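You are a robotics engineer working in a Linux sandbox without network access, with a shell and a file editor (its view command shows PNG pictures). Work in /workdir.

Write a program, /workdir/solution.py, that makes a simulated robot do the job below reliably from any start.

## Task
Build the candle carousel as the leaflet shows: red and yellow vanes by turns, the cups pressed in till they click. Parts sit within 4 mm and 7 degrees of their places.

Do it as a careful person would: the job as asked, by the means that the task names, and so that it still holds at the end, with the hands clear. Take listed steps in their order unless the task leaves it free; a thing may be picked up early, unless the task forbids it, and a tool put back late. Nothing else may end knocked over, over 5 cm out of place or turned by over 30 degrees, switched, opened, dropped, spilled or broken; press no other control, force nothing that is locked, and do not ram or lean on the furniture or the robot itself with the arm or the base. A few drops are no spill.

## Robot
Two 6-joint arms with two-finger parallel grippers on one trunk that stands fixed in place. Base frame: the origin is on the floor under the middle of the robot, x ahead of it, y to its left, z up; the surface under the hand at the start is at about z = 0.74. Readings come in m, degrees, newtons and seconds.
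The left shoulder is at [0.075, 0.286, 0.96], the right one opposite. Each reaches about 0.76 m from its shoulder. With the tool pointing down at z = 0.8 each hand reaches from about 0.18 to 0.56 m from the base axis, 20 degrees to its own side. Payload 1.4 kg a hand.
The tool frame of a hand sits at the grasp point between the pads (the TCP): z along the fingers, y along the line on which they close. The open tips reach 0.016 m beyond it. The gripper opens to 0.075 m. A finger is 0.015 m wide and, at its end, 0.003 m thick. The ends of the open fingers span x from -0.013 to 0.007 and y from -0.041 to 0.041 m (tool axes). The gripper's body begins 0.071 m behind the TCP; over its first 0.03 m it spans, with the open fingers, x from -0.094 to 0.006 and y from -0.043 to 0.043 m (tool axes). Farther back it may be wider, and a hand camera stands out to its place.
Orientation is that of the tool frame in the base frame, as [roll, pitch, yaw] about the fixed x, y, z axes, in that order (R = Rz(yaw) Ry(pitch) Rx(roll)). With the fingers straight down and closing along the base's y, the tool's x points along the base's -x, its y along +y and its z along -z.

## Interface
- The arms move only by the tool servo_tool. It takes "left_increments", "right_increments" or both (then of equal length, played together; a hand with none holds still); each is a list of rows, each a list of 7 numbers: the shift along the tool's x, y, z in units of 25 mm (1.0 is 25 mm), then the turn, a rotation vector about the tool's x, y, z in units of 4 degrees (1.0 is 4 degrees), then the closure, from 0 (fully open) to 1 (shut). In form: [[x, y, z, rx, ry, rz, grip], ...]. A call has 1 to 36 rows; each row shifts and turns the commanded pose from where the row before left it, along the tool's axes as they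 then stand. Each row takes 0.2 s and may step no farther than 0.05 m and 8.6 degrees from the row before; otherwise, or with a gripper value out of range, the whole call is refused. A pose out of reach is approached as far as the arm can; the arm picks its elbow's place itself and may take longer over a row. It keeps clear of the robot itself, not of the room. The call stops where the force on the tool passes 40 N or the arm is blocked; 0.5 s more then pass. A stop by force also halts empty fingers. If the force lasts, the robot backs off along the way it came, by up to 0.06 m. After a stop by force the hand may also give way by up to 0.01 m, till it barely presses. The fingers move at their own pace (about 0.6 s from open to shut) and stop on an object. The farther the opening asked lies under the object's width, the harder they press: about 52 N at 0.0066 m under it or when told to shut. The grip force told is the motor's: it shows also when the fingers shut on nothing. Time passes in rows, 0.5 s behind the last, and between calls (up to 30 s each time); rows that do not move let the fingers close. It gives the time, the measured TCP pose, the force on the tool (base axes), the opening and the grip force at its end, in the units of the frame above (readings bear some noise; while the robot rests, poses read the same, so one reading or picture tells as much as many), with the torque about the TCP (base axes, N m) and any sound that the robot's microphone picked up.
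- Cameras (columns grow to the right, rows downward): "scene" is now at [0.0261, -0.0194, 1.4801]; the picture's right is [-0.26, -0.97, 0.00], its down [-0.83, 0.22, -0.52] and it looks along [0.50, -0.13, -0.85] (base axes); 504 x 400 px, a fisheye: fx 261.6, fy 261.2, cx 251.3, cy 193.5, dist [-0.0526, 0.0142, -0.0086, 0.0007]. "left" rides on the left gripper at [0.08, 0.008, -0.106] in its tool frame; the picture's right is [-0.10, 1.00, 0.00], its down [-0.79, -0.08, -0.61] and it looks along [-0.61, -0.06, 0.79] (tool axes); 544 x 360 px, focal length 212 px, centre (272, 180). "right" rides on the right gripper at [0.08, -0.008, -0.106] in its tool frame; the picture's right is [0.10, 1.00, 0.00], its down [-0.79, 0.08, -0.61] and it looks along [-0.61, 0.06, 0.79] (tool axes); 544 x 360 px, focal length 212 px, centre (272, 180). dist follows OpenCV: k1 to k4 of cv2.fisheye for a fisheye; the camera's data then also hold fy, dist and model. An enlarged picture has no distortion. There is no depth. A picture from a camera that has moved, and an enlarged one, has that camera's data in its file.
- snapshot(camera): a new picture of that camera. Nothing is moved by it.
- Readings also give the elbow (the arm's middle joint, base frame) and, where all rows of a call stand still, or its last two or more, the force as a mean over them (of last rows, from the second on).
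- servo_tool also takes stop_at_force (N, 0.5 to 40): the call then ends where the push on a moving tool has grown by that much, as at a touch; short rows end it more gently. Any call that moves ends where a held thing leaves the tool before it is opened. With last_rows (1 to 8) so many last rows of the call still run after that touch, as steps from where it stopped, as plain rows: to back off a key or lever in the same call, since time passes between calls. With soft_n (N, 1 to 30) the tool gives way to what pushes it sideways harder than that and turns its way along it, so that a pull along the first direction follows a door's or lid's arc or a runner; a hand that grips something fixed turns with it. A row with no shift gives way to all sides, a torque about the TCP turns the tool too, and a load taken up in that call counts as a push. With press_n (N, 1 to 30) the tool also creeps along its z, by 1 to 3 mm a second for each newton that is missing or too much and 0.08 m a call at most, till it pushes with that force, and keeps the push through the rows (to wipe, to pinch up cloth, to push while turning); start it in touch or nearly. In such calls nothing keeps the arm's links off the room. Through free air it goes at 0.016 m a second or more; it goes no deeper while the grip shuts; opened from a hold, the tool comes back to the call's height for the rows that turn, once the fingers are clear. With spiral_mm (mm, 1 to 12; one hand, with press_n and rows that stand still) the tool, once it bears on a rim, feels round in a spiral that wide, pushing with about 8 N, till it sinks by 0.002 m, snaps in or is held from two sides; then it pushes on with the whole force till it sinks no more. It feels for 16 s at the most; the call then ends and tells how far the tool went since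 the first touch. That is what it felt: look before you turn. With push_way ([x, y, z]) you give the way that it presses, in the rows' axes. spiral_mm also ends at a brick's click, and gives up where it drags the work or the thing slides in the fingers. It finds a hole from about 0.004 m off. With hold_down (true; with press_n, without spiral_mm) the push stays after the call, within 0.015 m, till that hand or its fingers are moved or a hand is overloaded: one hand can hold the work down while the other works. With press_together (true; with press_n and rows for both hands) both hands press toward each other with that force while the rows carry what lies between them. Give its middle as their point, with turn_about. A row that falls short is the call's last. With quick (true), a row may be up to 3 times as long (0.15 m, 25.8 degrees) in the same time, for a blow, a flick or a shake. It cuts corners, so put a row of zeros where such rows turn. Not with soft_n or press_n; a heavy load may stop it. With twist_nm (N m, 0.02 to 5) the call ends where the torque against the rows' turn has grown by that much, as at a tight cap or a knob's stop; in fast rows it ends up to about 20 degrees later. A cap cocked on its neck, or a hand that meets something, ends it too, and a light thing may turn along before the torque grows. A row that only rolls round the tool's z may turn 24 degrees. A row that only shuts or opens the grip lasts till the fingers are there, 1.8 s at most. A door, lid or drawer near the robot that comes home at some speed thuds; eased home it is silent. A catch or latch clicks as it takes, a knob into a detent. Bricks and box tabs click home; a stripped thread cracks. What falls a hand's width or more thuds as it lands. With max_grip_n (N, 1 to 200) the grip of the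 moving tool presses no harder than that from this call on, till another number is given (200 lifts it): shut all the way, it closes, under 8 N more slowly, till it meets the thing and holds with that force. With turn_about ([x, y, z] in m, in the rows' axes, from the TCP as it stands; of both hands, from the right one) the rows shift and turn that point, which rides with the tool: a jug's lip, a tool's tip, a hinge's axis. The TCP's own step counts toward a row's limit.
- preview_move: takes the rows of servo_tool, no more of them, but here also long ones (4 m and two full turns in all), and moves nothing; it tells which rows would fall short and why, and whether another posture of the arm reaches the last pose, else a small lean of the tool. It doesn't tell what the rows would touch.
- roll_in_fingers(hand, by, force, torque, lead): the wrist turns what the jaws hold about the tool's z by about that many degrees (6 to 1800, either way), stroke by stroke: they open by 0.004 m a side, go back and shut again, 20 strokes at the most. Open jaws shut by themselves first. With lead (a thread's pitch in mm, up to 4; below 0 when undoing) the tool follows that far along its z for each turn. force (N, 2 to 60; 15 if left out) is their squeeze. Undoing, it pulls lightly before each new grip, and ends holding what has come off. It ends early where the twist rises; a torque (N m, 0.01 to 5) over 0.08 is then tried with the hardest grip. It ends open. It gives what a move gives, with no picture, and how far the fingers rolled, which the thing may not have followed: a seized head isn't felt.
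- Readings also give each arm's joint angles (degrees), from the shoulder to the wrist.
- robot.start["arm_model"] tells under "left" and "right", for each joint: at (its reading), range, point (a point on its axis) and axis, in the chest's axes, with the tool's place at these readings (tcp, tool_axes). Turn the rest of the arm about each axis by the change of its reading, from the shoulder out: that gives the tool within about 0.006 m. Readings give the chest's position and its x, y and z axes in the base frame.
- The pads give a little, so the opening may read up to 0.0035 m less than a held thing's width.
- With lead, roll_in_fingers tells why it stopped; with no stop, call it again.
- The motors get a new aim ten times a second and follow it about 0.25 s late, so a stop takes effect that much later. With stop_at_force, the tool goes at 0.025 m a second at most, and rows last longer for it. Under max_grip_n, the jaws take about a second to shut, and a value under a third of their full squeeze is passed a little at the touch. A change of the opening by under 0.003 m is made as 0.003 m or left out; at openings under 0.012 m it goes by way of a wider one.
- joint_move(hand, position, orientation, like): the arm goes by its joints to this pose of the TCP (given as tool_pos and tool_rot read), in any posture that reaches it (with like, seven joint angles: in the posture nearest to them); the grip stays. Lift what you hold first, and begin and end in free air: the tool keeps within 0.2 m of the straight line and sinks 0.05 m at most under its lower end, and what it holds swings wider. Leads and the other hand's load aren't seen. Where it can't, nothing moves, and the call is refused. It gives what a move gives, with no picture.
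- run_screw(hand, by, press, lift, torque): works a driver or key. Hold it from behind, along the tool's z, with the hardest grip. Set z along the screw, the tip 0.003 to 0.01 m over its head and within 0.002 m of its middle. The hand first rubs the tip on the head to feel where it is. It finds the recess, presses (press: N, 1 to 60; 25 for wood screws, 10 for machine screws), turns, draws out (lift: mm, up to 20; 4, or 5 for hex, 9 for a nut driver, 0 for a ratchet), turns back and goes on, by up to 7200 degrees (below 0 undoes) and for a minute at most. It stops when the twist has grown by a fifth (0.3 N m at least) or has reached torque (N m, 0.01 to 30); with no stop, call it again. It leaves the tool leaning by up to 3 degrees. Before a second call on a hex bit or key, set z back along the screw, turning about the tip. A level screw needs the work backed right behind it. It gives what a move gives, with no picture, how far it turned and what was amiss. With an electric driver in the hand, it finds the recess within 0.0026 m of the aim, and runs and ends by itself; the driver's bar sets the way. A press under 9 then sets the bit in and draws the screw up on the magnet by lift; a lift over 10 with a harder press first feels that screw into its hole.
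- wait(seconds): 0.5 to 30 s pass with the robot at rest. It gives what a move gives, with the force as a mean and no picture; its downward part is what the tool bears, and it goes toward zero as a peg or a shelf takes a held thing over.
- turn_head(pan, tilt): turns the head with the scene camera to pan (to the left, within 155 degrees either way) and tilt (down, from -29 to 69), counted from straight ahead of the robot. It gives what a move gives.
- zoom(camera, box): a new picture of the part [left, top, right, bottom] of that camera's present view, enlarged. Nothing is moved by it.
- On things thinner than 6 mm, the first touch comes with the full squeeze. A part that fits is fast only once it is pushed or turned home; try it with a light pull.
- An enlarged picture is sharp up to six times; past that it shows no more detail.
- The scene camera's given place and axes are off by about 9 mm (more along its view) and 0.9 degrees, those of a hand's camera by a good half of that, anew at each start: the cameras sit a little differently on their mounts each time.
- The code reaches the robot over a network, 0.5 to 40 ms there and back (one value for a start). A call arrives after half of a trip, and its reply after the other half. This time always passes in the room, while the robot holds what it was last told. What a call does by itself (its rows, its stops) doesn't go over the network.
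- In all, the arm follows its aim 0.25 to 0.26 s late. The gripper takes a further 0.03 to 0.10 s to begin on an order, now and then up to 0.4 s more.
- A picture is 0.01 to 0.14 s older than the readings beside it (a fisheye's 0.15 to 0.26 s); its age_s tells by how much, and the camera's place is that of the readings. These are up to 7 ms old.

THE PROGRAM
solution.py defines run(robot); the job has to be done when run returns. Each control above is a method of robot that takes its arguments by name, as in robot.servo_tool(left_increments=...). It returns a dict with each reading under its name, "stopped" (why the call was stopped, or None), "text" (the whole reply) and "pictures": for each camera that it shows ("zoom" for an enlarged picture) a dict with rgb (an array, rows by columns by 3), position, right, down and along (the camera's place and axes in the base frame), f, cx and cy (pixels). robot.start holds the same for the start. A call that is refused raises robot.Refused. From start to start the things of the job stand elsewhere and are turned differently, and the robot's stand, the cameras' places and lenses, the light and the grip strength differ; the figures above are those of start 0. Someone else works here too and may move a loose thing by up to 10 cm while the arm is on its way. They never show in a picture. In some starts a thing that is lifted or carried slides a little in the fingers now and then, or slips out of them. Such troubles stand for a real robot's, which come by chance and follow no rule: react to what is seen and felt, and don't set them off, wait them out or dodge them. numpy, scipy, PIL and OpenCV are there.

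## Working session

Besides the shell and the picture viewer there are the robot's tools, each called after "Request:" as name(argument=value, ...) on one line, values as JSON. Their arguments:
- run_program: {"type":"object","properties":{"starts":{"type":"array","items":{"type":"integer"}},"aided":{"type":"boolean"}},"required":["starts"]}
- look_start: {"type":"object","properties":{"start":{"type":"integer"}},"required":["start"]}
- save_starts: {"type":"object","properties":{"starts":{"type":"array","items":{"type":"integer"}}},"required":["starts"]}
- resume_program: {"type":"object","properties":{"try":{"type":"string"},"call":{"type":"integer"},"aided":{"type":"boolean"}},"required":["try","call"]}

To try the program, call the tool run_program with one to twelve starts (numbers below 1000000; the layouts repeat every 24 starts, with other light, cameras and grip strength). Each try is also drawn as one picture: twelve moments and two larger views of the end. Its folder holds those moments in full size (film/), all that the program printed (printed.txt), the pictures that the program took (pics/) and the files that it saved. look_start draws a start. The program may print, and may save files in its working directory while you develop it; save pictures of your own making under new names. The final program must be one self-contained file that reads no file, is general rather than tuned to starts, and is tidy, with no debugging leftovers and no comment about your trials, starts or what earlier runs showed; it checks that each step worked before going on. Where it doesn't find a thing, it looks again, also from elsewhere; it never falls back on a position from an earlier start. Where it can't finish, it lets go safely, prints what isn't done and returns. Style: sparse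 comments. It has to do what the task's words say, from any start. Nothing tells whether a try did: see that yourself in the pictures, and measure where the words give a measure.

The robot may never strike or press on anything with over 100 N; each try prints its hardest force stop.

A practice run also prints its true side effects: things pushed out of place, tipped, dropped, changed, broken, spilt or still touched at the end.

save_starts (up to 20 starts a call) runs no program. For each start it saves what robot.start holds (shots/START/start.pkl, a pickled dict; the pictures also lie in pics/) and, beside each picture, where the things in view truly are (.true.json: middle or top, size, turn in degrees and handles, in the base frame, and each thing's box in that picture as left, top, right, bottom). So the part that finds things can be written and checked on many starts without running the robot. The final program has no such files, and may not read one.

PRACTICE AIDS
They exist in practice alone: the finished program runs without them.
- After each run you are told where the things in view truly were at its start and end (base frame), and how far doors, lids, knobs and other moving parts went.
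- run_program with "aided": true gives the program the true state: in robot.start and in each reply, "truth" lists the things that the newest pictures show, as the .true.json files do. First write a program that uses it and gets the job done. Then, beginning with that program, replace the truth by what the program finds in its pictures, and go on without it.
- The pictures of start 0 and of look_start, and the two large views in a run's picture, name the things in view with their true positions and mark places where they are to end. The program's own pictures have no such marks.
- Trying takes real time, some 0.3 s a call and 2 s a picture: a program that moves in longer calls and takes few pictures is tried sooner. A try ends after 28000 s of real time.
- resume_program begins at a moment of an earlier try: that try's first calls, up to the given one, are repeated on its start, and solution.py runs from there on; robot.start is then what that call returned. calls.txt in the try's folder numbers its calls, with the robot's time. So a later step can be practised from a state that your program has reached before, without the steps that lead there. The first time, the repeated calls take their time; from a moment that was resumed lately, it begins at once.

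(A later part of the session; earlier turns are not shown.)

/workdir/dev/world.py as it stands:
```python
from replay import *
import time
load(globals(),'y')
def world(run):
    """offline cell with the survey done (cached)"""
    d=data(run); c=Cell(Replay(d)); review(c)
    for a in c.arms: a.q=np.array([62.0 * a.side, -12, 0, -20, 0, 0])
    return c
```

```bash
cd /workdir; cat src/b_parts.py src/e_world.py src/d_arm.py
```

```text
# ---------------------------------------------------------------- the kit, in mm; a part's origin is its foot

def rounded(length, width, r):
    corners = ((1, 1), (-1, 1), (-1, -1), (1, -1))
    return np.vstack([circle(sx * (length / 2 - r), sy * (width / 2 - r), r, 16)[np.arange(4 * i, 4 * i + 5) % 16]
                      for i, (sx, sy) in enumerate(corners)])


def board(length, width, holes, radius):
    return Shape([Plate("wood", rounded(length, width, 9.5), 20, shift(z=0.01))],
                 [Mouths([circle(holes, y, radius) for y in (-75, 0, 75)], 20)])


def row_of(x, z):
    return [shift(x * MM, y * MM, z * MM) for y in (-75, 0, 75)]


def around(x, z, count):
    return [turn("z", 360 * i / count) @ shift(x * MM, 0, z * MM) for i in range(count)]


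LEAF_SIDE = [(0, 7.8), (1.2, 12), (3, 13.8), (5.5, 14.1), (10, 12.7), (14.5, 11.6), (17.5, 12.6), (21, 17.2), (23.5, 21),
             (26, 21.9), (29, 20.3), (33, 17.5), (36.5, 17.2), (40, 19.7), (43, 22.7), (45.5, 23.9), (48, 22.9),
             (52, 18.9), (56, 16), (60, 16.2), (65, 17.7), (68, 17.3), (71, 13.8), (74.5, 6), (78, 0.9), (82, 1.1)]
LEAF = shift(26.6 * MM, 0, 27.2 * MM) @ turn("x", -30.5)


def vane(colour):
    stem = [(-3.8, 0), (3.8, 0), (4.6, 0.9), (4.6, 14.2), (18.2, 14.2), (36, 23.1), (36, 30.8), (-5.9, 30.9), (-5.9, 14.2),
            (-4.6, 14.2), (-4.6, 0.9)]
    leaf = [(x, -y) for x, y in LEAF_SIDE] + [(85.6, 0)] + LEAF_SIDE[::-1]
    return Shape([Plate("wood", stem, 4.8, turn("x", 90)), Plate(colour, leaf, 1.5, LEAF, sharp=False)])


BASE = Shape([Lathe("wood", [(0, 3, 0), (122, 3, 0), (122, 20, 1), (0, 20, 0)], 96),
              Lathe("metal", [(0, 20, 0), (8.15, 20, 1), (8.15, 23.4, 1), (2.8, 23.4, 0), (2.8, 91, 0), (0.8, 98, 0),
                              (0, 98, 0)], 24)],
             [Mouths(ring_of(circle(96.1, 0, 5.5), 3), 20)])
TURNTABLE = Shape([Lathe("green", [(0, 0, 0), (61, 0, 1), (61, 12, 1), (0, 12, 0)]),
                   Lathe("wood", [(0, 12, 0), (10.6, 12, 1), (10.3, 87, 0), (11.6, 95, 0), (10.3, 101, 0), (10, 159.3, 0),
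                                  (8.5, 164, 0), (11, 170.3, 0), (11, 175.2, 1), (6, 175.2, 1), (6, 189.3, 0), (4.8, 191.2, 1),
                                  (0, 191.2, 0)], rough=0.25)],
                  [Mouths(ring_of(circle(41, 0, 4.7), 3), 12)])
PUMPKIN = Shape([Lathe("orange", [(0, 15, 0), (10, 15, 0), (12.9, 17, 0), (15.2, 21, 0), (16.3, 25, 0), (16.3, 29, 0),
                                  (15.6, 33, 0), (13.4, 37, 0), (10.5, 39.4, 0), (7, 40, 0), (0, 38, 0)], 24, 0.7),
                 Lathe("wood", [(0, 0, 0), (3.2, 0, 0), (4, 1, 0), (4, 11.2, 0), (11, 11.2, 1), (11, 15.2, 1), (0, 15.2, 0)]),
                 Lathe("stalk", [(0, 38, 0), (2.9, 39, 0), (1.7, 45, 0), (0, 48, 0)], 12, 1.2)])
CUP = Shape([Lathe("brass", [(0, 0, 0), (4.2, 0, 0), (5, 1.2, 0), (5, 11, 0), (16.7, 11, 0), (19, 13.6, 1), (12, 15.6, 1),
                             (12, 34.6, 1), (9.3, 34.6, 1), (8.35, 33.6, 1), (8.35, 18.6, 1), (0, 18.6, 0)])])
CANDLE = Shape([Lathe("wax", [(0, 0, 0), (7.2, 0, 0), (8, 1, 0), (8, 72.5, 0), (7.2, 73.7, 1), (0, 74, 0)], 32),
                Lathe("wick", [(0, 74, 0), (0.6, 74, 0), (0.6, 82, 0), (0, 82, 0)], 6)])
HUB = Shape([Lathe("wood", [(0, 0, 0), (29, 0, 0), (29, 16.6, 1), (0, 16.6, 0)]),
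             Lathe("dark", [(0, 16.6, 0), (9.6, 16.6, 1), (7, 21, 0), (10.9, 26, 0), (10.9, 30, 0), (9, 31, 0),
                            (8.4, 39.7, 0), (0.3, 48, 0), (0, 48, 0)], 24, 0.3)],
            [Mouths(ring_of(oblong(20.6, 0, 9.3, 5.3), 6), 16.6)])
LEAFLET = Shape([Plate("paper", [(0, 0), (175, 0), (175, 260), (148, 260)], 424, turn("x", 90))])
BOARDS = {board(200, 220, -75, 5.3): {"cup": row_of(-75, 9.5), "candle": row_of(-17, 6), "vane": row_of(36, 6)},
          board(120, 200, -34.6, 4.2): {"pumpkin": row_of(-34.6, 9.3), "vane": row_of(27, 6)}}


class Kind:
    """`paint` finds it, in a patch of at least `area` mm2 about `spot`. It lies at one of the `rests`, given as roll and
    pitch, or near one of the `leanings`; a turn by `period` about its axis doesn't show."""

    def __init__(self, name, shape, count, paint, area, spot, rests, leanings, period=None):
        self.name, self.shape, self.count, self.paint, self.area = name, shape, count, paint, area
        self.spot, self.period, self.family = np.array(spot) * MM, period, name.split()[-1]
        self.rests, self.leanings = ([r if np.ndim(r) else (r, 0) for r in rolls] for rolls in (rests, leanings))


VANE_LIES = ([(41, 10.5), (53, 6)],
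             [(0, 0), (25, 5), (85, 5), (120, 0), (150, 0), (180, 0), (-144, 0), (-90, 0), (-45, 10), (30, -15), (60, -15),
              (100, -15), (-120, -15), (-170, -15)])
KINDS = {k.name: k for k in (
    Kind("turntable", TURNTABLE, 1, "green", 2500, (0, 0, 12), (0, 106), (), 120),
    Kind("pumpkin", PUMPKIN, 3, "orange", 250, (0, 0, 28), (0, 72), (100, 138)),
    Kind("cup", CUP, 3, "brass", 200, (0, 0, 19), (0, 42, 108, 180), (25, 75)),
    Kind("candle", CANDLE, 3, "white", 150, (0, 0, 55), (0, 90), (75, 105)),
    Kind("hub", HUB, 1, "wood", 700, (0, 0, 14), (0, 90, 132), (), 60),
    Kind("red vane", vane("red"), 3, "red", 200, (68, 0, 28), *VANE_LIES),
    Kind("yellow vane", vane("yellow"), 3, "yellow", 200, (68, 0, 28), *VANE_LIES))}

FINGER = [(-30, 9.1, -37.2, 12.8), (-13.2, 8.5, -27.3, 6.5), (16, 6.8, -6, 2.55)]
FINGER_ROOT = [(-70, 9, -94, 28), (-58, 8.5, -88, 24), (-48, 8.5, -62, 20)]
FULL_OPENING = 0.075


def fingers(opening, whole=False):
    return Shape([Finger(FINGER_ROOT * whole + FINGER, opening / 2 + 0.7 * MM, side) for side in (1, -1)])


# ---------------------------------------------------------------- colours

WOOD_RGB, TABLE_RGB = np.array([200, 168, 124]), np.array([128, 97, 76])
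# From pale to deep, as log(red / green) and log(green / blue), and the width of that band.
TINTS = {"wood": (0.13, 0.24, 0.25, 0.55, 0.06), "yellow": (0.17, 0.5, 0.28, 1.35, 0.065),
         "orange": (0.44, 0.5, 0.75, 1.45, 0.1), "red": (0.42, 0.0, 1.25, 0.25, 0.12),
         "green": (-0.05, 0.25, -0.16, 0.65, 0.08), "brass": (0.15, 0.6, 0.6, 1.7, 0.17),
         "white": (0.0, 0.02, 0.08, 0.15, 0.06), "wax": (0.0, 0.02, 0.18, 0.27, 0.05),
         "paper": (-0.02, -0.08, 0.04, 0.02, 0.07), "stalk": (0.08, 0.25, 0.2, 0.6, 0.1)}


def tint(paint, rgb):
    """How well the colours pass for that paint, from 0 to 1."""
    u0, v0, u1, v1, width = TINTS[paint]
    c = np.log(rgb + 4)
    u, v, du, dv = c[..., 0] - c[..., 1] - u0, c[..., 1] - c[..., 2] - v0, u1 - u0, v1 - v0
    t = np.clip((u * du + v * dv) / (du * du + dv * dv), 0, 1)
    return 1 / (1 + (((u - t * du) ** 2 + (v - t * dv) ** 2) / width ** 2) ** 2)


def plausible(paint, inner, outer, rim):
    """How likely an edge with these colours on its two sides is one of that paint."""
    if paint == "hole":
        return (inner.sum(-1) < 0.85 * outer.sum(-1)) * 1.0
    if paint == "hand":
        grey = np.abs(inner[..., 0] - inner[..., 2]) < 15 + 0.25 * inner[..., 0]
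        return np.where(inner.sum(-1) < outer.sum(-1), 1.0, 0.3) * np.where(grey, 1.0, 0.3)
    if paint not in TINTS:
        return np.ones(inner.shape[:2])
    mine, beyond = tint(paint, inner), tint(paint, outer)
    if paint == "brass":
        mine = np.maximum(mine, inner[..., 0] > 225)
    if paint == "wood":
        return 0.35 + 0.65 * np.where(rim, mine, np.maximum(mine, beyond))
    return (0.15 + 0.85 * np.where(rim, mine, np.maximum(mine, beyond))) * (1 - 0.4 * beyond * rim)


# ---------------------------------------------------------------- keeping clear

def ball_row(a, b, radius, count):
    return [(*p, radius) for p in np.linspace(a, b, count)]


def finger_balls():
    z, front, back, thick = np.array(FINGER_ROOT + FINGER).T
    balls = []
    for at, count in ((15, 4), (10, 4), (4, 5), (-3, 5), (-11, 6), (-20, 5), (-30, 4), (-42, 4), (-58, 4)):
        r = np.interp(at, z, thick) / 2
        balls += ball_row((np.interp(at, z, front) - r, r, at), (np.interp(at, z, back) + r, r, at), r, count)
    return np.array(balls) * MM


FINGER_BALLS = finger_balls()
PALM_BALLS = MM * np.array(
    [(x, y, -80, 15) for x in (-6, -31, -56, -81) for y in (-32, -11, 11, 32)] + [(-80, 0, -102, 18)]
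    + ball_row((-44, 0, -105), (-44, 0, -140), 32, 2) + ball_row((-5, 0, -120), (68, 0, -119), 8, 7))
LINK_BALLS = {1: MM * np.array(ball_row((0, 0, 90), (0, 0, 264), 48, 4)),
              2: MM * np.array(ball_row((55, 0, 55), (245, 0, 60), 42, 5)),
              3: MM * np.array(ball_row((10, 0, -35), (5, 0, -70), 40, 2)),
              4: MM * np.array(ball_row((0, 0, 0), (60, 0, 0), 38, 3))}
FAR = 0.04


def hand_balls(opening, hand):
    lens = MM * np.array([90, 8 if hand == "left" else -8, -118, 17])
    balls = np.vstack([FINGER_BALLS, FINGER_BALLS * [1, -1, 1, 1], PALM_BALLS, lens])
    moving = np.repeat([0.5, -0.5, 0], [len(FINGER_BALLS), len(FINGER_BALLS), len(PALM_BALLS) + 1])
    return balls[:, :3] + np.multiply.outer(np.multiply.outer(opening, moving), [0, 1, 0]), balls[:, 3]


def carry(T, P):
    """Points P in each of the frames T."""
    return P @ np.swapaxes(T[..., :3, :3], -1, -2) + T[..., None, :3, 3]


def clearance(centres, radii, things):
    """For each set of balls, the least distance to the table and the things, up to FAR."""
    least = np.minimum((centres[..., 2] - radii).min(-1) - TABLE_Z, FAR)
    lo, hi = centres.min((0, 1)) - radii.max() - FAR, centres.max((0, 1)) + radii.max() + FAR
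    for thing in things:
        a, b = thing.bounds()
        if (a < hi).all() and (b > lo).all():
            reach = radii + FAR
            near = np.ones(centres.shape[:2], bool)
            for k in range(3):
                near &= (centres[..., k] > a[k] - reach) & (centres[..., k] < b[k] + reach)
            i, j = np.nonzero(near)
            np.minimum.at(least, i, thing.shape.distance(apply(inv(thing.pose), centres[i, j])) - radii[j] - thing.margin)
    return least


def body_distance(P):
    """How far the points are from the robot's plate, the arms' columns and the head's pole."""
    x, y, z = P[..., 0], np.abs(P[..., 1]), P[..., 2]
    plate = np.hypot(np.maximum(x - 0.168, 0), np.maximum(z - 0.865, 0))
    column = np.hypot(x - 0.03, y - 0.3) - np.where(z < 1.04, 0.092, 0.06)
    return np.minimum(np.minimum(plate, column), np.hypot(x, y) - 0.07)


class Balls:
    def __init__(self, centres, radii):
        self.centres, self.radii = centres, radii

    def blocks(self, eye, P, *_):
        length = np.linalg.norm(P - eye, axis=1, keepdims=True)
        to = self.centres - eye
        along = (P - eye) / length @ to.T
        return (((to ** 2).sum(1) - along ** 2 < self.radii ** 2) & (along > 0.08) & (along < length)).any(1)


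class Thing:
    """`state` is "loose", "held", "set" (in its place) or "scenery"; `margin` is kept clear besides."""

    def __init__(self, name, shape, pose, state="loose", margin=0.0):
        self.name, self.shape, self.pose, self.state, self.margin = name, shape, pose, state, margin
        self.kind, self.holder = KINDS.get(name), None
        self.parent = self.socket = self.seat = self.look = None

    def middle(self):
        return apply(self.pose, self.shape.centre)

    def bounds(self):
        half = np.abs(self.pose[:3, :3]) @ self.shape.half + self.margin
        return self.middle() - half, self.middle() + half


class Socket:
    """A place for a part: its foot comes to lie at `seat` on the parent, `depth` below where the two first meet."""

    def __init__(self, parent, seat, depth):
        self.parent, self.seat, self.depth = parent, seat, depth

    def pose(self):
        return self.parent.pose @ self.seat

    def rim(self):
        """Points on the part and the parent around where they meet."""
        return apply(self.pose(), np.vstack([box_around([0, 0, self.depth + z], [0.005, 0.005, 0.001]) for z in (0.003, 0.01)]))

    def misfit(self, thing):
        """How far the thing is beside and above its seat in mm, and how far it is turned from it in degrees."""
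        T = inv(self.pose()) @ thing.pose
        turned = np.degrees(np.linalg.norm(log_rot(T[:3, :3]))) if thing.kind.family == "vane" else angle(T[:3, 2], UP)
        return np.hypot(*T[:2, 3]) / MM, T[2, 3] / MM, turned

    def resting(self, thing):
        """The thing's pose on the parent once it is let go; a vane droops a little."""
        if thing.kind.family == "vane":
            return self.seat @ shift(z=0.7 * MM) @ turn("y", 2.2)
        return self.seat @ turn("z", heading((inv(self.pose()) @ thing.pose)[:, 0]))

    def receive(self, thing):
        thing.state, thing.parent, thing.socket, thing.holder = "set", self.parent, self, None
        thing.seat = self.resting(thing)
        thing.pose = self.parent.pose @ thing.seat


SOCKETS = {"turntable": ("base", [shift(z=26 * MM)], 72), "pumpkin": ("turntable", around(41, 0.8, 3), 11.2),
           "cup": ("base", around(96.1, 9.3, 3), 10.7), "candle": ("cup", [shift(z=18.6 * MM)], 16),
           "hub": ("turntable", [shift(z=175.2 * MM)], 16), "vane": ("hub", around(20.6, 2.4, 6), 14.2)}


def free_sockets(cell, kind):
    """The empty places for that kind; red and yellow vanes go by turns."""
    parent_name, seats, depth = SOCKETS[kind.family]
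    sockets = []
    for parent in cell.named(parent_name):
        here = [t for t in cell.children(parent) if t.kind.family == kind.family]
        slots = [int(np.argmin([np.abs(t.socket.seat - s).max() for s in seats])) for t in here]
        for i, seat in enumerate(seats):
            by_turns = kind.family != "vane" or all((i - k) % 2 == (t.kind is not kind) for k, t in zip(slots, here))
            if parent.state in ("set", "scenery") and i not in slots and by_turns:
                sockets.append(Socket(parent, seat, depth * MM))
    return sockets


def route(start, goal, nodes, clear_between, lengths):
    """The shortest way over some of the nodes; steps are tried only when they lie on it."""
    nodes = np.vstack([start, goal, nodes])
    cost = lengths(nodes[:, None] - nodes) + 0.03
    tried = set()
    for _ in range(400):
        before = dijkstra(cost, indices=1, return_predecessors=True)[1]
        way = [0]
        while way[-1] > 1 or len(way) == 1:
            way.append(before[way[-1]])
        if way[-1] != 1:
            return None
        for a, b in zip(way, way[1:]):
            if (a, b) not in tried:
                if not clear_between(nodes[a], nodes[b]):
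                    cost[a, b] = cost[b, a] = 0
                    break
                tried.add((a, b))
        else:
            return nodes[way]
    return None


# ---------------------------------------------------------------- the arms

def turns(axis, degrees):
    a = np.radians(degrees)
    i, j = (axis + 1) % 3, (axis + 2) % 3
    T = np.tile(np.eye(4), np.shape(a) + (1, 1))
    T[..., i, i] = T[..., j, j] = np.cos(a)
    T[..., j, i], T[..., i, j] = np.sin(a), -np.sin(a)
    return T


class Linkage:
    """The arm as its motors read it. Joints: swivel, shoulder, elbow, wrist pitch, wrist side, roll."""
    AXES = (2, 1, 1, 1, 0, 2)
    SQUARE = np.array([0, 0, 90, 90, 90, 0.0])

    def __init__(self, model, chest):
        used = [i for i, a in enumerate(model["axis"]) if np.any(a)]
        at, limits, point, axis = (np.array(model[k], float)[used] for k in ("at", "range", "point", "axis"))
        moved, points, signs = np.eye(4), [], []
        for i in range(6):
            points.append(apply(moved, point[i]))
            signs.append(np.sign((moved[:3, :3] @ axis[i])[self.AXES[i]]))
            moved = moved @ frame(point[i]) @ turn(axis[i], self.SQUARE[i] - at[i]) @ frame(-point[i])
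        wrist = np.array([points[5][0], points[0][1], points[4][2]])
        points[0][2] = points[1][2]
        self.root = chest @ frame(points[0])
        self.links = [(b - a) * [1, 0, 1] for a, b in zip(points[:4], points[1:4] + [wrist])]
        self.tool = frame((apply(moved, model["tcp"]) - wrist) * [1, 0, 1], np.diag([-1.0, 1, -1]))
        self.limits = np.sort((limits - self.SQUARE[:, None]) * np.array(signs)[:, None], axis=1)

    def chain(self, q, root):
        T, frames = root, []
        for i, axis in enumerate(self.AXES):
            if 0 < i < 5:
                T = T @ frame(self.links[i - 1])
            T = T @ turns(axis, q[..., i])
            frames.append(T)
        return frames

    def pose(self, q):
        return self.chain(q, self.root)[-1] @ self.tool

    def solve(self, W):
        """Joint angles for wrist frames given in the root's axes; NaN beyond reach."""
        swivel = np.degrees(np.arctan2(W[..., 1, 3], W[..., 0, 3]))
        W = turns(2, -swivel) @ W
        side = -np.arcsin(np.clip(W[..., 1, 2], -1, 1))
        pitch = np.arctan2(W[..., 0, 2], W[..., 2, 2])
        roll = np.arctan2(W[..., 1, 0], W[..., 1, 1])
        shoulder, upper, fore, drop = (v[2] + 1j * v[0] for v in self.links)
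        aim = W[..., 2, 3] + 1j * W[..., 0, 3] - drop * np.exp(1j * pitch) - shoulder
        cos = (np.abs(aim) ** 2 - abs(upper) ** 2 - abs(fore) ** 2) / (2 * abs(upper) * abs(fore))
        elbow = np.where(np.abs(cos) < 1, np.arccos(np.clip(cos, -1, 1)), np.nan) - np.angle(fore / upper)
        lift = np.angle(aim) - np.angle(upper + fore * np.exp(1j * elbow))
        bend = wrap(np.degrees(pitch - lift - elbow) + 90) - 90
        return np.stack([swivel, np.degrees(lift), np.degrees(elbow), bend, np.degrees(side), np.degrees(roll)], -1)

    def angles(self, T):
        return self.solve(inv(self.root) @ T @ inv(self.tool))


class ArmModel(Linkage):
    """Where the tool truly is: joint offsets, root and tool offsets and sag, learnt from pictures."""

    def __init__(self, model, chest):
        super().__init__(model, chest)
        self.forget()

    def forget(self):
        self.errors = np.concatenate([np.zeros(18), [0.15, 0.08, 0.15]])
        self.doubt = np.diag(np.concatenate([[1, 1.2, 1, 2, 2, 2.5], [22, 18, 6, 0.5, 0.5, 0.8],
                                             [2, 2, 2, 0.4, 0.4, 0.4], [0.2, 0.2, 0.2]]) ** 2)

    def offsets(self, errors):
        scale = np.array([MM] * 3 + [np.pi / 180] * 3)
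        return nudge(self.root, errors[6:12] * scale), self.tool @ nudge(np.eye(4), errors[12:18] * scale)

    def slack(self, q, errors):
        upper, fore, hand = np.moveaxis(np.radians(np.cumsum(q[..., 1:4], -1)), -1, 0)
        load = np.stack([1.2 * np.sin(upper) + 0.9 * np.cos(fore), 0.9 * np.cos(fore), -1.5 * np.sin(hand)], -1)
        out = np.zeros(np.shape(q)) + errors[:6]
        out[..., 1:4] += load * errors[18:]
        return out

    def frames(self, q, errors=None):
        errors = self.errors if errors is None else errors
        root, tool = self.offsets(errors)
        frames = self.chain(q + self.slack(q, errors), root)
        return frames + [frames[-1] @ tool]

    def true_pose(self, q):
        return self.frames(q)[-1]

    def joints_for(self, T):
        root, tool = self.offsets(self.errors)
        q = self.solve(inv(root) @ T @ inv(tool))
        return q - self.slack(q, self.errors)

    def room(self, q):
        """Degrees left before the nearest joint limit; -inf beyond reach."""
        return np.nan_to_num(np.minimum(q - self.limits[:, 0], self.limits[:, 1] - q).min(-1), nan=-np.inf)

    def jacobian(self, q, point):
        frames = self.frames(q)
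        axes = np.stack([T[..., :3, a] for T, a in zip(frames, self.AXES)], -2)
        levers = point[..., None, :] - np.stack([T[..., :3, 3] for T in frames[:6]], -2)
        return np.swapaxes(np.concatenate([cross(axes, levers), axes], -1), -1, -2)

    def linearised(self, q, mount):
        seen = self.true_pose(q) @ mount
        H = np.array([gap(self.frames(q, self.errors + 0.01 * e)[-1] @ mount, seen) for e in np.eye(21)]).T / 0.01
        J = self.jacobian(q, seen[:3, 3]) * np.radians([0.14, 0.04, 0.04, 0.05, 0.06, 0.06])
        return seen, H, J @ J.T + np.linalg.inv(spread(0.4, 0.06))

    def expect(self, q, mount):
        seen, H, play = self.linearised(q, mount)
        return Guess(seen, np.linalg.inv(H @ self.doubt @ H.T + play))

    def learn(self, q, mount, camera):
        """Takes in a camera pose that was fitted starting from `expect`."""
        seen, H, play = self.linearised(q, mount)
        gain = self.doubt @ H.T @ np.linalg.inv(H @ self.doubt @ H.T + play)
        self.errors = self.errors + gain @ gap(camera.pose, seen)
        self.doubt = self.doubt - gain @ (H @ self.doubt @ H.T + play - camera.covariance) @ gain.T


def tool_reading(reply, hand):
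    return frame(reply[hand + "_tool_pos"], Rotation.from_euler("xyz", reply[hand + "_tool_rot"], degrees=True).as_matrix())
```

```bash
cd /workdir; cat src/i_look.py; cat dev/t_fake.py; cat dev/fake.py; cat /tmp/f7.txt | tail -40
```

```text
# ---------------------------------------------------------------- looking from the hands

def outlooks(arm, point, distances, leans=(-10, 75), count=300, jitter=0.15):
    """Joint angles, picked at random, at which the hand's camera looks at the point."""
    random, poses = arm.cell.random, []
    facing = heading(point - arm.model.root[:3, 3])
    for _ in range(count):
        T = leaning(facing + random.uniform(-55, 55), random.uniform(*leans), random.uniform(-1, 1) ** 3 * 200)
        ahead = unit([*random.uniform(-jitter, jitter, 2), 1]) * random.uniform(*distances)
        poses.append(shift(*(point - apply(T @ arm.mount, ahead))) @ T)
    q = arm.model.joints_for(np.array(poses))
    return q[arm.model.room(q) > 8]


def telling_views(arm, point, count):
    """Views of the base that tell the most about the arm."""
    q = outlooks(arm, point, (0.2, 0.3), (-15, 50), 900)
    tools = arm.model.true_pose(q)
    q = q[(tools[:, 2, 3] > TABLE_Z + 0.12) & ((tools @ arm.mount)[:, 2, 2] < -0.55)]
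    q = q[arm.clearance(q, FULL_OPENING) >= FAR][:70]
    models, doubt, views = [arm.model.linearised(x, arm.mount)[1:] for x in q], arm.model.doubt, []
    for _ in range(count):
        best = int(np.argmax([np.linalg.slogdet(H @ doubt @ H.T + play)[1] for H, play in models]))
        H, play = models[best]
        doubt = doubt - doubt @ H.T @ np.linalg.solve(H @ doubt @ H.T + play, H @ doubt)
        views.append(q[best])
    return sorted(views, key=lambda x: x[5])


def seat_camera(arm, shots):
    """Finds the camera's place on the hand from the fingers in its pictures."""
    camera = Guess(arm.told_mount, spread(6, 0.4))
    sights = [Sight(picture, camera, fingers(opening), Guess(np.eye(4))) for picture, _, opening in shots]
    snap_to(sights[0], 24, camera)
    adjust(sights, (16, 10, 6, 4))
    if np.median([s.score for s in sights]) < 0.6:
        raise Trouble(f"the {arm.hand} camera doesn't show its fingers")
    arm.mount = camera.pose


def sight_base(cell, arm, picture, q, opening):
    """Fits the hand's camera to the base, and lets the arm's model learn from that."""
    sights = []
    for roll in (0, -4, 4):
        camera = arm.model.expect(q, arm.mount)
        screens = [Thing("fingers", fingers(opening, True), camera.pose @ inv(arm.mount))]
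        camera.pose = camera.pose @ turn("z", roll)
        sight = Sight(picture, camera, BASE, Guess(cell.base.pose), screens, 400)
        for reach, reaches in ((48, (12,)), (8, (8, 5, 4))):
            snap_to(sight, reach, camera)
            adjust([sight], reaches)
            screens[0].pose = camera.pose @ inv(arm.mount)
        sights.append(sight)
    sight = max(sights, key=lambda s: s.score)
    if sight.score > 0.5:
        arm.model.learn(q, arm.mount, sight.camera)
    return sight


def view_base(cell, arm):
    """Learns where the hand and its camera truly are, first from one high view of the base, then from several."""
    shots, top = [], apply(cell.base.pose, [0, 0, 20 * MM])
    way = unit((top - arm.model.root[:3, 3]) * [1, 1, 0])
    first = arm.model.joints_for(frame(arm.model.root[:3, 3] * [1, 1, 0] + 0.33 * way + 1.0 * UP) @ leaning(heading(way), 0))
    for count in (1, 6):
        for i, q in enumerate(telling_views(arm, top, count) if shots else [first]):
            arm.asked = (0.075, 0.045, 0.02)[i % 3]
            arm.travel(q, 0.035)
            cell.call("wait", seconds=0.5)
            shots.append((Picture(cell.robot.snapshot(camera=arm.hand)["pictures"][arm.hand]), arm.q, arm.opening))
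        arm.asked = FULL_OPENING
        seat_camera(arm, shots)
        arm.model.forget()
        sights = [s for s in (sight_base(cell, arm, *shot) for shot in shots) if s.score > 0.5]
        if len(sights) < 0.6 * len(shots):
            return False
    spots = np.c_[circle(0, 0, 0.06), np.full(24, 20 * MM)]
    wood = np.vstack([s.picture.sample(s.picture.project(apply(s.relative(), spots))[None])[0] for s in sights])
    arm.gains = WOOD_RGB / np.median(wood, 0)
    return True


def calibrate(cell, arm):
    """Views the base till it has stood still all the while."""
    for _ in range(4):
        before, seen = cell.base.pose, view_base(cell, arm)
        review(cell)
        if seen and np.linalg.norm(gap(cell.base.pose, before) * [1, 1, 1, 0.1, 0.1, 0.1]) < 0.002:
            return
        arm.model.forget()
    raise Trouble(f"the {arm.hand} camera doesn't show the base")


def known_about(T, origin, mm, degrees):
    """Information on a pose at `origin` that is uncertain by so much along and about the axes of T."""
    A = np.kron(np.eye(2), T[:3, :3])
    A[:3, 3:] = -skew(origin - T[:3, 3]) @ T[:3, :3]
    return np.linalg.inv(A @ np.linalg.inv(spread(mm, degrees)) @ A.T)


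def in_fingers(arm, looseness=1.0):
    return known_about(arm.pose(), arm.load.pose[:3, 3], (2 * looseness, 0.7, 2 * looseness), (2.5, 4 * looseness, 2.5))


def standing(thing, height=1.5):
    """What is known of a thing that isn't in a hand."""
    if thing.state != "loose":
        return spread([3, 3, height], [0.6, 0.6, 4])
    if angle(thing.pose[:3, 2], UP) < 5:
        return spread([6, 6, 1.2], [1.5, 1.5, 8])
    return known_about(frame(thing.middle()), thing.pose[:3, 3], [6, 6, 2], 6)


def whole_of(thing):
    return apply(thing.pose, box_around(thing.shape.centre, thing.shape.half + 0.014))


def observe(cell, viewers, known, focus):
    """Fits things to new pictures of the focus, trusting the first camera's place; gives each thing's best score."""
    pictures = [viewer.picture(focus) for viewer in viewers]
    keep("observe", cell, viewers, known, focus, pictures)  #D
    before = [t.pose for t in known]  #D
    tried = []
    for reach in (0, 5 * MM, 12 * MM):
        if not tried or min((s.score for s in tried[-1] if len(s.points) > 20), default=0) < 0.58:
            tried.append(fit_together(cell, viewers, pictures, known, reach))
    sights = max(tried, key=lambda sights: sum(s.gain + 0.05 * len(s.points) * s.spacing * (sights is tried[0]) for s in sights))
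    for thing, sight in zip(known, sights):
        thing.pose = sight.body.pose
    cell.settle(known)
    counts, scores = np.array([(len(s.points), s.score) for s in sights]).T.reshape(2, len(viewers), -1)
    note("observe", [t.name for t in known], scores, tried.index(sights), *[gap(t.pose, b) * MD for t, b in zip(known, before)], "cam", gap(sights[-1].camera.pose, sights[-1].camera.prior) * MD, shot=sights)  #D
    return (counts * scores / (counts + 15)).max(0)


def fit_together(cell, viewers, pictures, known, reach):
    """Sights of each thing in each picture, fitted after a search for shifts of up to `reach`."""
    bodies = {thing: Guess(thing.pose, information) for thing, information in known.items()}
    sights, riders = [], []
    for viewer, picture in zip(viewers, pictures):
        camera = Guess(viewer.camera(), spread(2, 0.3) if sights else None)
        eye = camera.pose[:3, 3]
        for i, (thing, body) in enumerate(bodies.items()):
            screens = cell.screens(eye, thing.middle(), thing.shape.radius, [thing])
            sights.append(Sight(picture, camera, thing.shape, body, screens, 300))
            if reach:
                pixels = reach * picture.f / np.linalg.norm(thing.middle() - eye)
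                snap_to(sights[-1], int(np.clip(pixels, 4, 80)), body if camera.known is None or i else camera)
            riders += [Sight(picture, camera, t.shape, body, cell.screens(eye, t.middle(), t.shape.radius, [t]), 110, t.seat)
                       for t in cell.children(thing) if t not in known and t.name in ("pumpkin", "cup")]
    adjust(sights + riders, (12, 8, 5, 4))
    return sights


def look_closer(cell, arm, thing):
    """Finds from the hand how a loose thing truly lies."""
    picture, camera, eye = arm.picture(whole_of(thing)), Guess(arm.camera()), cell.head.camera()[:3, 3]
    keep("closer", cell, arm, thing, picture)  #D
    starts = [Guess(thing.pose, standing(thing), 0.12, thing.holder)]
    sight = best_fit(picture, camera, thing.shape, starts, cell.screens(camera.pose[:3, 3], thing.middle(), thing.shape.radius, [thing]))
    if sight.score < 0.6:
        others = guesses(cell, thing.kind, eye, apply(thing.pose, thing.kind.spot), heading(thing.pose[:, 0]))
        sight = max(sight, explain(cell, picture, camera, thing.kind, others, eye, [thing]), key=lambda s: s.gain)
    note("closer", thing.name, sight.score, gap(sight.body.pose, thing.pose) * MD, shot=[sight])  #D
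    if sight.score < 0.4:
        cell.forget(thing)
        raise Trouble(f"the {thing.name} isn't where it was")
    thing.pose, thing.holder = sight.body.pose, sight.body.holder


def look_at_load(cell, arm, *other_holds):
    """Finds how the thing lies in the fingers."""
    thing, tool, camera = arm.load, arm.pose(), Guess(arm.camera())
    picture = arm.picture(whole_of(thing))
    keep("load", cell, arm, other_holds, picture)  #D
    screens, sights = cell.screens(camera.pose[:3, 3], tool[:3, 3], 0.01, [thing]), []
    for holds in ([arm.hold, *other_holds], [turn("y", tilt) @ arm.hold for tilt in (-12, 12, -28, 28, -50, 50)]):
        if not sights or sights[0].score < 0.6:
            starts = [Guess(tool @ T, known_about(tool, (tool @ T)[:3, 3], (4, 1, 4), (4, 8, 4))) for T in holds]
            sights.append(best_fit(picture, camera, thing.shape, starts, screens, 0.008))
    sight = max(sights, key=lambda s: s.gain)
    note("load", sight.score, gap(inv(tool) @ sight.body.pose, arm.hold) * MD, arm.opening / MM, shot=[sight])  #D
    if sight.score < 0.35 or arm.opening < arm.width - 0.007:
        raise Trouble(f"the {thing.name} isn't in the fingers")
    thing.pose = sight.body.pose
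    cell.settle([thing])


def look_around(cell, kind):
    """Seeks missing parts with the hands' cameras, from places that see past the carousel."""
    for x, y in ((0.6, 0.1), (0.45, 0.35), (0.62, 0.3), (0.4, 0.05)):
        for arm in cell.arms:
            q = outlooks(arm, np.array([x, y * arm.side, TABLE_Z]), (0.3, 0.42), (-10, 45))
            q = q[(arm.model.true_pose(q) @ arm.mount)[:, 2, 2] < -0.7]
            q = q[arm.clearance(q, FULL_OPENING, mate=False) >= FAR] if len(q) else q
            if len(q) and not arm.load:
                cell.park(cell.other(arm))
                arm.asked = FULL_OPENING
                arm.travel(q[np.argmin(arm.sweep(q - arm.q))])
                cell.call("wait", seconds=0.5)
                picture = Picture(cell.robot.snapshot(camera=arm.hand)["pictures"][arm.hand], arm.gains)
                search(cell, arm, Plan([picture], arm.camera()))
                if cell.named(kind.name, "loose"):
                    return


def in_sight(cell, eye, points, but=(), more=()):
    """The share of the points that nothing hides from the eye."""
    hidden = np.zeros(len(points), bool)
    for t in [*cell.screens(eye, points.mean(0), 0.03, but), *more]:
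        back = inv(t.pose)
        hidden |= t.shape.blocks(apply(back, eye), apply(back, points), 2 * MM, -0.4 * MM)
    return 1 - hidden.mean()


def post_lookout(cell, arm, points, but):
    """Sends the idle hand to where it sees the points across the working hand's line of sight."""
    idle, middle = cell.other(arm), points.mean(0)
    q = outlooks(idle, middle, (0.2, 0.46), (0, 75), 1100)
    eyes = (idle.model.true_pose(q) @ idle.mount)[:, :3, 3]
    rays = unit(eyes - middle)
    costs = (np.abs(rays @ unit(arm.camera()[:3, 3] - middle)) + 2 * np.maximum(0.4 - rays[:, 2], 0)
             + 1.5 * np.linalg.norm(eyes - middle, axis=1) + 0.2 * idle.sweep(q - idle.q))
    clear = np.nonzero(idle.clearance(q, FULL_OPENING) > 0.028)[0] if len(q) else []
    best = sorted(clear, key=lambda i: costs[i])[:25]
    own = fingers(FULL_OPENING, True)
    best.sort(key=lambda i: costs[i] - 3 * in_sight(cell, eyes[i], points, but, [Thing("fingers", own, idle.model.true_pose(q[i]))]))
    idle.asked = FULL_OPENING
    for i in best[:3]:
        if idle.plan(q[i], 0.022) is not None:
            idle.travel(q[i])
            cell.call("wait", seconds=0.5)
            return idle
    return cell.head
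from fake import *
import world as W
W.SKIP=[a[1:] for a in sys.argv if a[0]=='-']; V='v' in sys.argv
def quiet(*a,**k):
    if V or a[0].isupper() and 'held' not in a[3:4]: note(*a)
W.note=quiet; W.true_of=lambda *a:None
_give=W.Arm.give; W.Arm.give=lambda s,f,*a:_give(s,f,*a) if a else np.zeros(6)
real_review=review
def offline(run):
    r=Fake(data(run)); c=Cell(r); real_review(c)
    W.review=lambda cell:[cell.park(a) for a in cell.arms]
    W.observe=lambda cell,viewers,known,focus:np.ones(len(known))
    W.look_closer=W.look_at_load=lambda *a:None
    def close(s,t): r.width[s.arm.hand]=s.width; close_on(s,t)
    def let(a,o): r.width[a.hand]=0; let_go(a,o)
    def down(cell,s):
        t=s.arm.load; note('LAY',t.name,s.tool[:3,3],angle((s.tool@s.hold)[:3,2],UP)); lay_down(cell,s); t.pose=lay(cell,t.shape,t.pose,t.middle()+UP); cell.things.append(t)
    W.close_on,W.let_go,W.lay_down=close,let,down
    st=r.servo_tool
    def servo(**k):
        out=st(**k); out["text"]="heard: snap"; return out
    r.servo_tool=servo
    return r,c
W.PATIENCE=8
if __name__=='__main__':
  for run in [a for a in sys.argv[1:] if a[0]=='0']:
    r,c=offline(run); t0=time.time(); build(c); print(run,{k:len(c.named(k,'set')) for k in KINDS},r.calls,'calls',r.state['time_s'],'s; cpu',time.time()-t0)
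from world import *
class Fake(Replay):
    """kinematic stand-in with a dead band; pictures only from the recorded survey"""
    class Refused(Exception): pass
    def __init__(s,d):
        Replay.__init__(s,d); s.state={k:v for k,v in s.start.items() if k not in('pictures','truth')}; s.state.update(stopped=None,text='')
        s.m={h:Linkage(s.start['arm_model'][h],frame(s.start['chest position'],np.array(s.start['chest axes']).T)) for h in HANDS}
        s.aim={h:tool_reading(s.start,h) for h in HANDS}; s.q={h:s.m[h].angles(s.aim[h]) for h in HANDS}; s.width={h:0 for h in HANDS}; s.calls=0; s.log=[]
    def reply(s,dt):
        s.state=dict(s.state); s.state['time_s']+=dt; s.calls+=1
        for h in HANDS:
            T=s.m[h].pose(s.q[h]); s.state[h+'_tool_pos']=T[:3,3].round(4).tolist(); s.state[h+'_tool_rot']=Rotation.from_matrix(T[:3,:3]).as_euler('xyz',degrees=True).round(1).tolist()
        return s.state
    def servo_tool(s,**k):
        for h in HANDS:
            for r in k.get(h+'_increments',[]):
                assert np.linalg.norm(r[:3])<=2 and np.linalg.norm(r[3:6])*4<=8.6 and 0<=r[6]<=1,r
                s.aim[h]=s.aim[h]@frame(np.array(r[:3])*.025,exp_rot(np.radians(np.array(r[3:6])*4))); qc=s.m[h].angles(s.aim[h]); assert np.isfinite(qc).all()
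                qc[5]=s.q[h][5]+wrap(qc[5]-s.q[h][5]); b=np.array([.2,.7,.5,.4,.4,.2]); s.q[h]=np.clip(s.q[h],qc-b,qc+b); n=len(k[h+'_increments']); s.state[h+'_opening']=max(s.width[h],.075*(1-r[6]))
        return s.reply(.2*n+.5)
    def wait(s,seconds): return s.reply(seconds)
    def turn_head(s,**k): return s.reply(1)
    def joint_move(s,hand,position,orientation,like): s.aim[hand]=tool_reading(s.state,hand); return s.reply(1)
  ROUTE turntable 1.31 loose right 0.66 [-1.4 -0.5 121.3]  right 0.66 0 lean 49.93 50.00
  ROUTE pumpkin 1.22 loose right 0.47 [-6.8 -1.2 32.8]  right 0.75 0 lean 50.05 50.00
  ROUTE pumpkin 1.53 loose right 0.72 [-4.4 -5.3 32.8]  right 0.81 0 lean 50.16 50.00
  ROUTE pumpkin 2.73 loose right 0.74 [-0.0 6.9 32.8]  right 1.99 100 lean 21.24 50.00
  CRANK 100 80 left 0.90 pumpkin [0.49 0.08 0.81] 25.36
  ROUTE pumpkin 2.40 loose right 0.74 [-0.0 6.9 32.8]  right 1.66 0 lean 21.24 50.00
  ROUTE cup 1.15 loose left 0.46 [0.0 -4.5 35.8]  left 0.68 0 lean 29.94 30.00
  ROUTE cup 1.23 loose left 0.51 [-0.8 -4.4 35.8]  left 0.72 0 lean 30.01 30.00
  ROUTE cup 2.48 loose right 0.67 [-1.0 -5.7 34.9]  right 1.82 0 lean 40.04 40.00
  ROUTE candle 0.47 loose left 0.23 [-1.3 -0.2 63.5]  left 0.24 0 lean 40.98 40.00
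  ROUTE candle 0.50 loose left 0.24 [-1.3 0.2 63.5]  left 0.26 0 lean 40.59 40.00
  ROUTE candle 0.62 loose left 0.27 [-1.3 0.8 63.3]  left 0.35 0 lean 49.91 50.00
  ROUTE hub 2.41 loose left 1.72 [5.4 2.0 17.9]  left 0.69 0 lean 40.12 40.00
  ROUTE red vane 0.95 loose right 0.64 [53.6 -2.4 28.6]  right 0.31 0 lean 61.43 61.51
  ROUTE red vane 2.94 loose left 1.20 [6.9 -0.0 32.4]  left 1.73 -80 lean 38.95 40.00
  CRANK -80 -80 left 1.23 red vane [0.60 0.01 0.97] 44.07
  ROUTE red vane 2.43 loose left 1.20 [6.9 -0.0 32.4]  left 1.22 0 lean 38.95 40.00
  ROUTE red vane 2.28 loose left 1.20 [72.1 -2.5 28.7]  left 1.08 120 lean 63.46 60.01
  CRANK 120 80 right 0.85 red vane [0.42 -0.00 0.97] 35.18
  ROUTE red vane 2.18 loose left 1.19 [71.6 -2.4 28.6]  left 1.00 60 lean 64.51 61.51
  CRANK 60 60 right 1.11 red vane [0.53 -0.04 0.97] 36.13
  ROUTE red vane 1.70 loose left 1.20 [72.1 -2.5 28.7]  left 0.50 0 lean 63.46 60.01
  ROUTE yellow vane 1.25 loose right 0.64 [72.1 -2.5 28.7]  right 0.61 0 lean 60.06 60.01
  ROUTE yellow vane 2.92 loose left 0.99 [2.1 -0.0 34.8] meet right 0.69 0 lean 9.42 84.94
no clear way for the right arm
  TROUBLE no clear way for the right arm
no clear way for the right arm
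  TROUBLE no clear way for the right arm
no clear way for the right arm
  TROUBLE no clear way for the right arm
no clear way for the right arm
  TROUBLE no clear way for the right arm
no clear way for the right arm
  TROUBLE no clear way for the right arm
no clear way for the right arm
  TROUBLE no clear way for the right arm
no clear way for the right arm
  TROUBLE no clear way for the right arm
  LAY yellow vane [0.30 0.20 0.77] 42.09
013_start7 {'turntable': 1, 'pumpkin': 3, 'cup': 3, 'candle': 3, 'hub': 1, 'red vane': 3, 'yellow vane': 1} 483 calls 937.2000000000002 s; cpu 174.1828260421753
```

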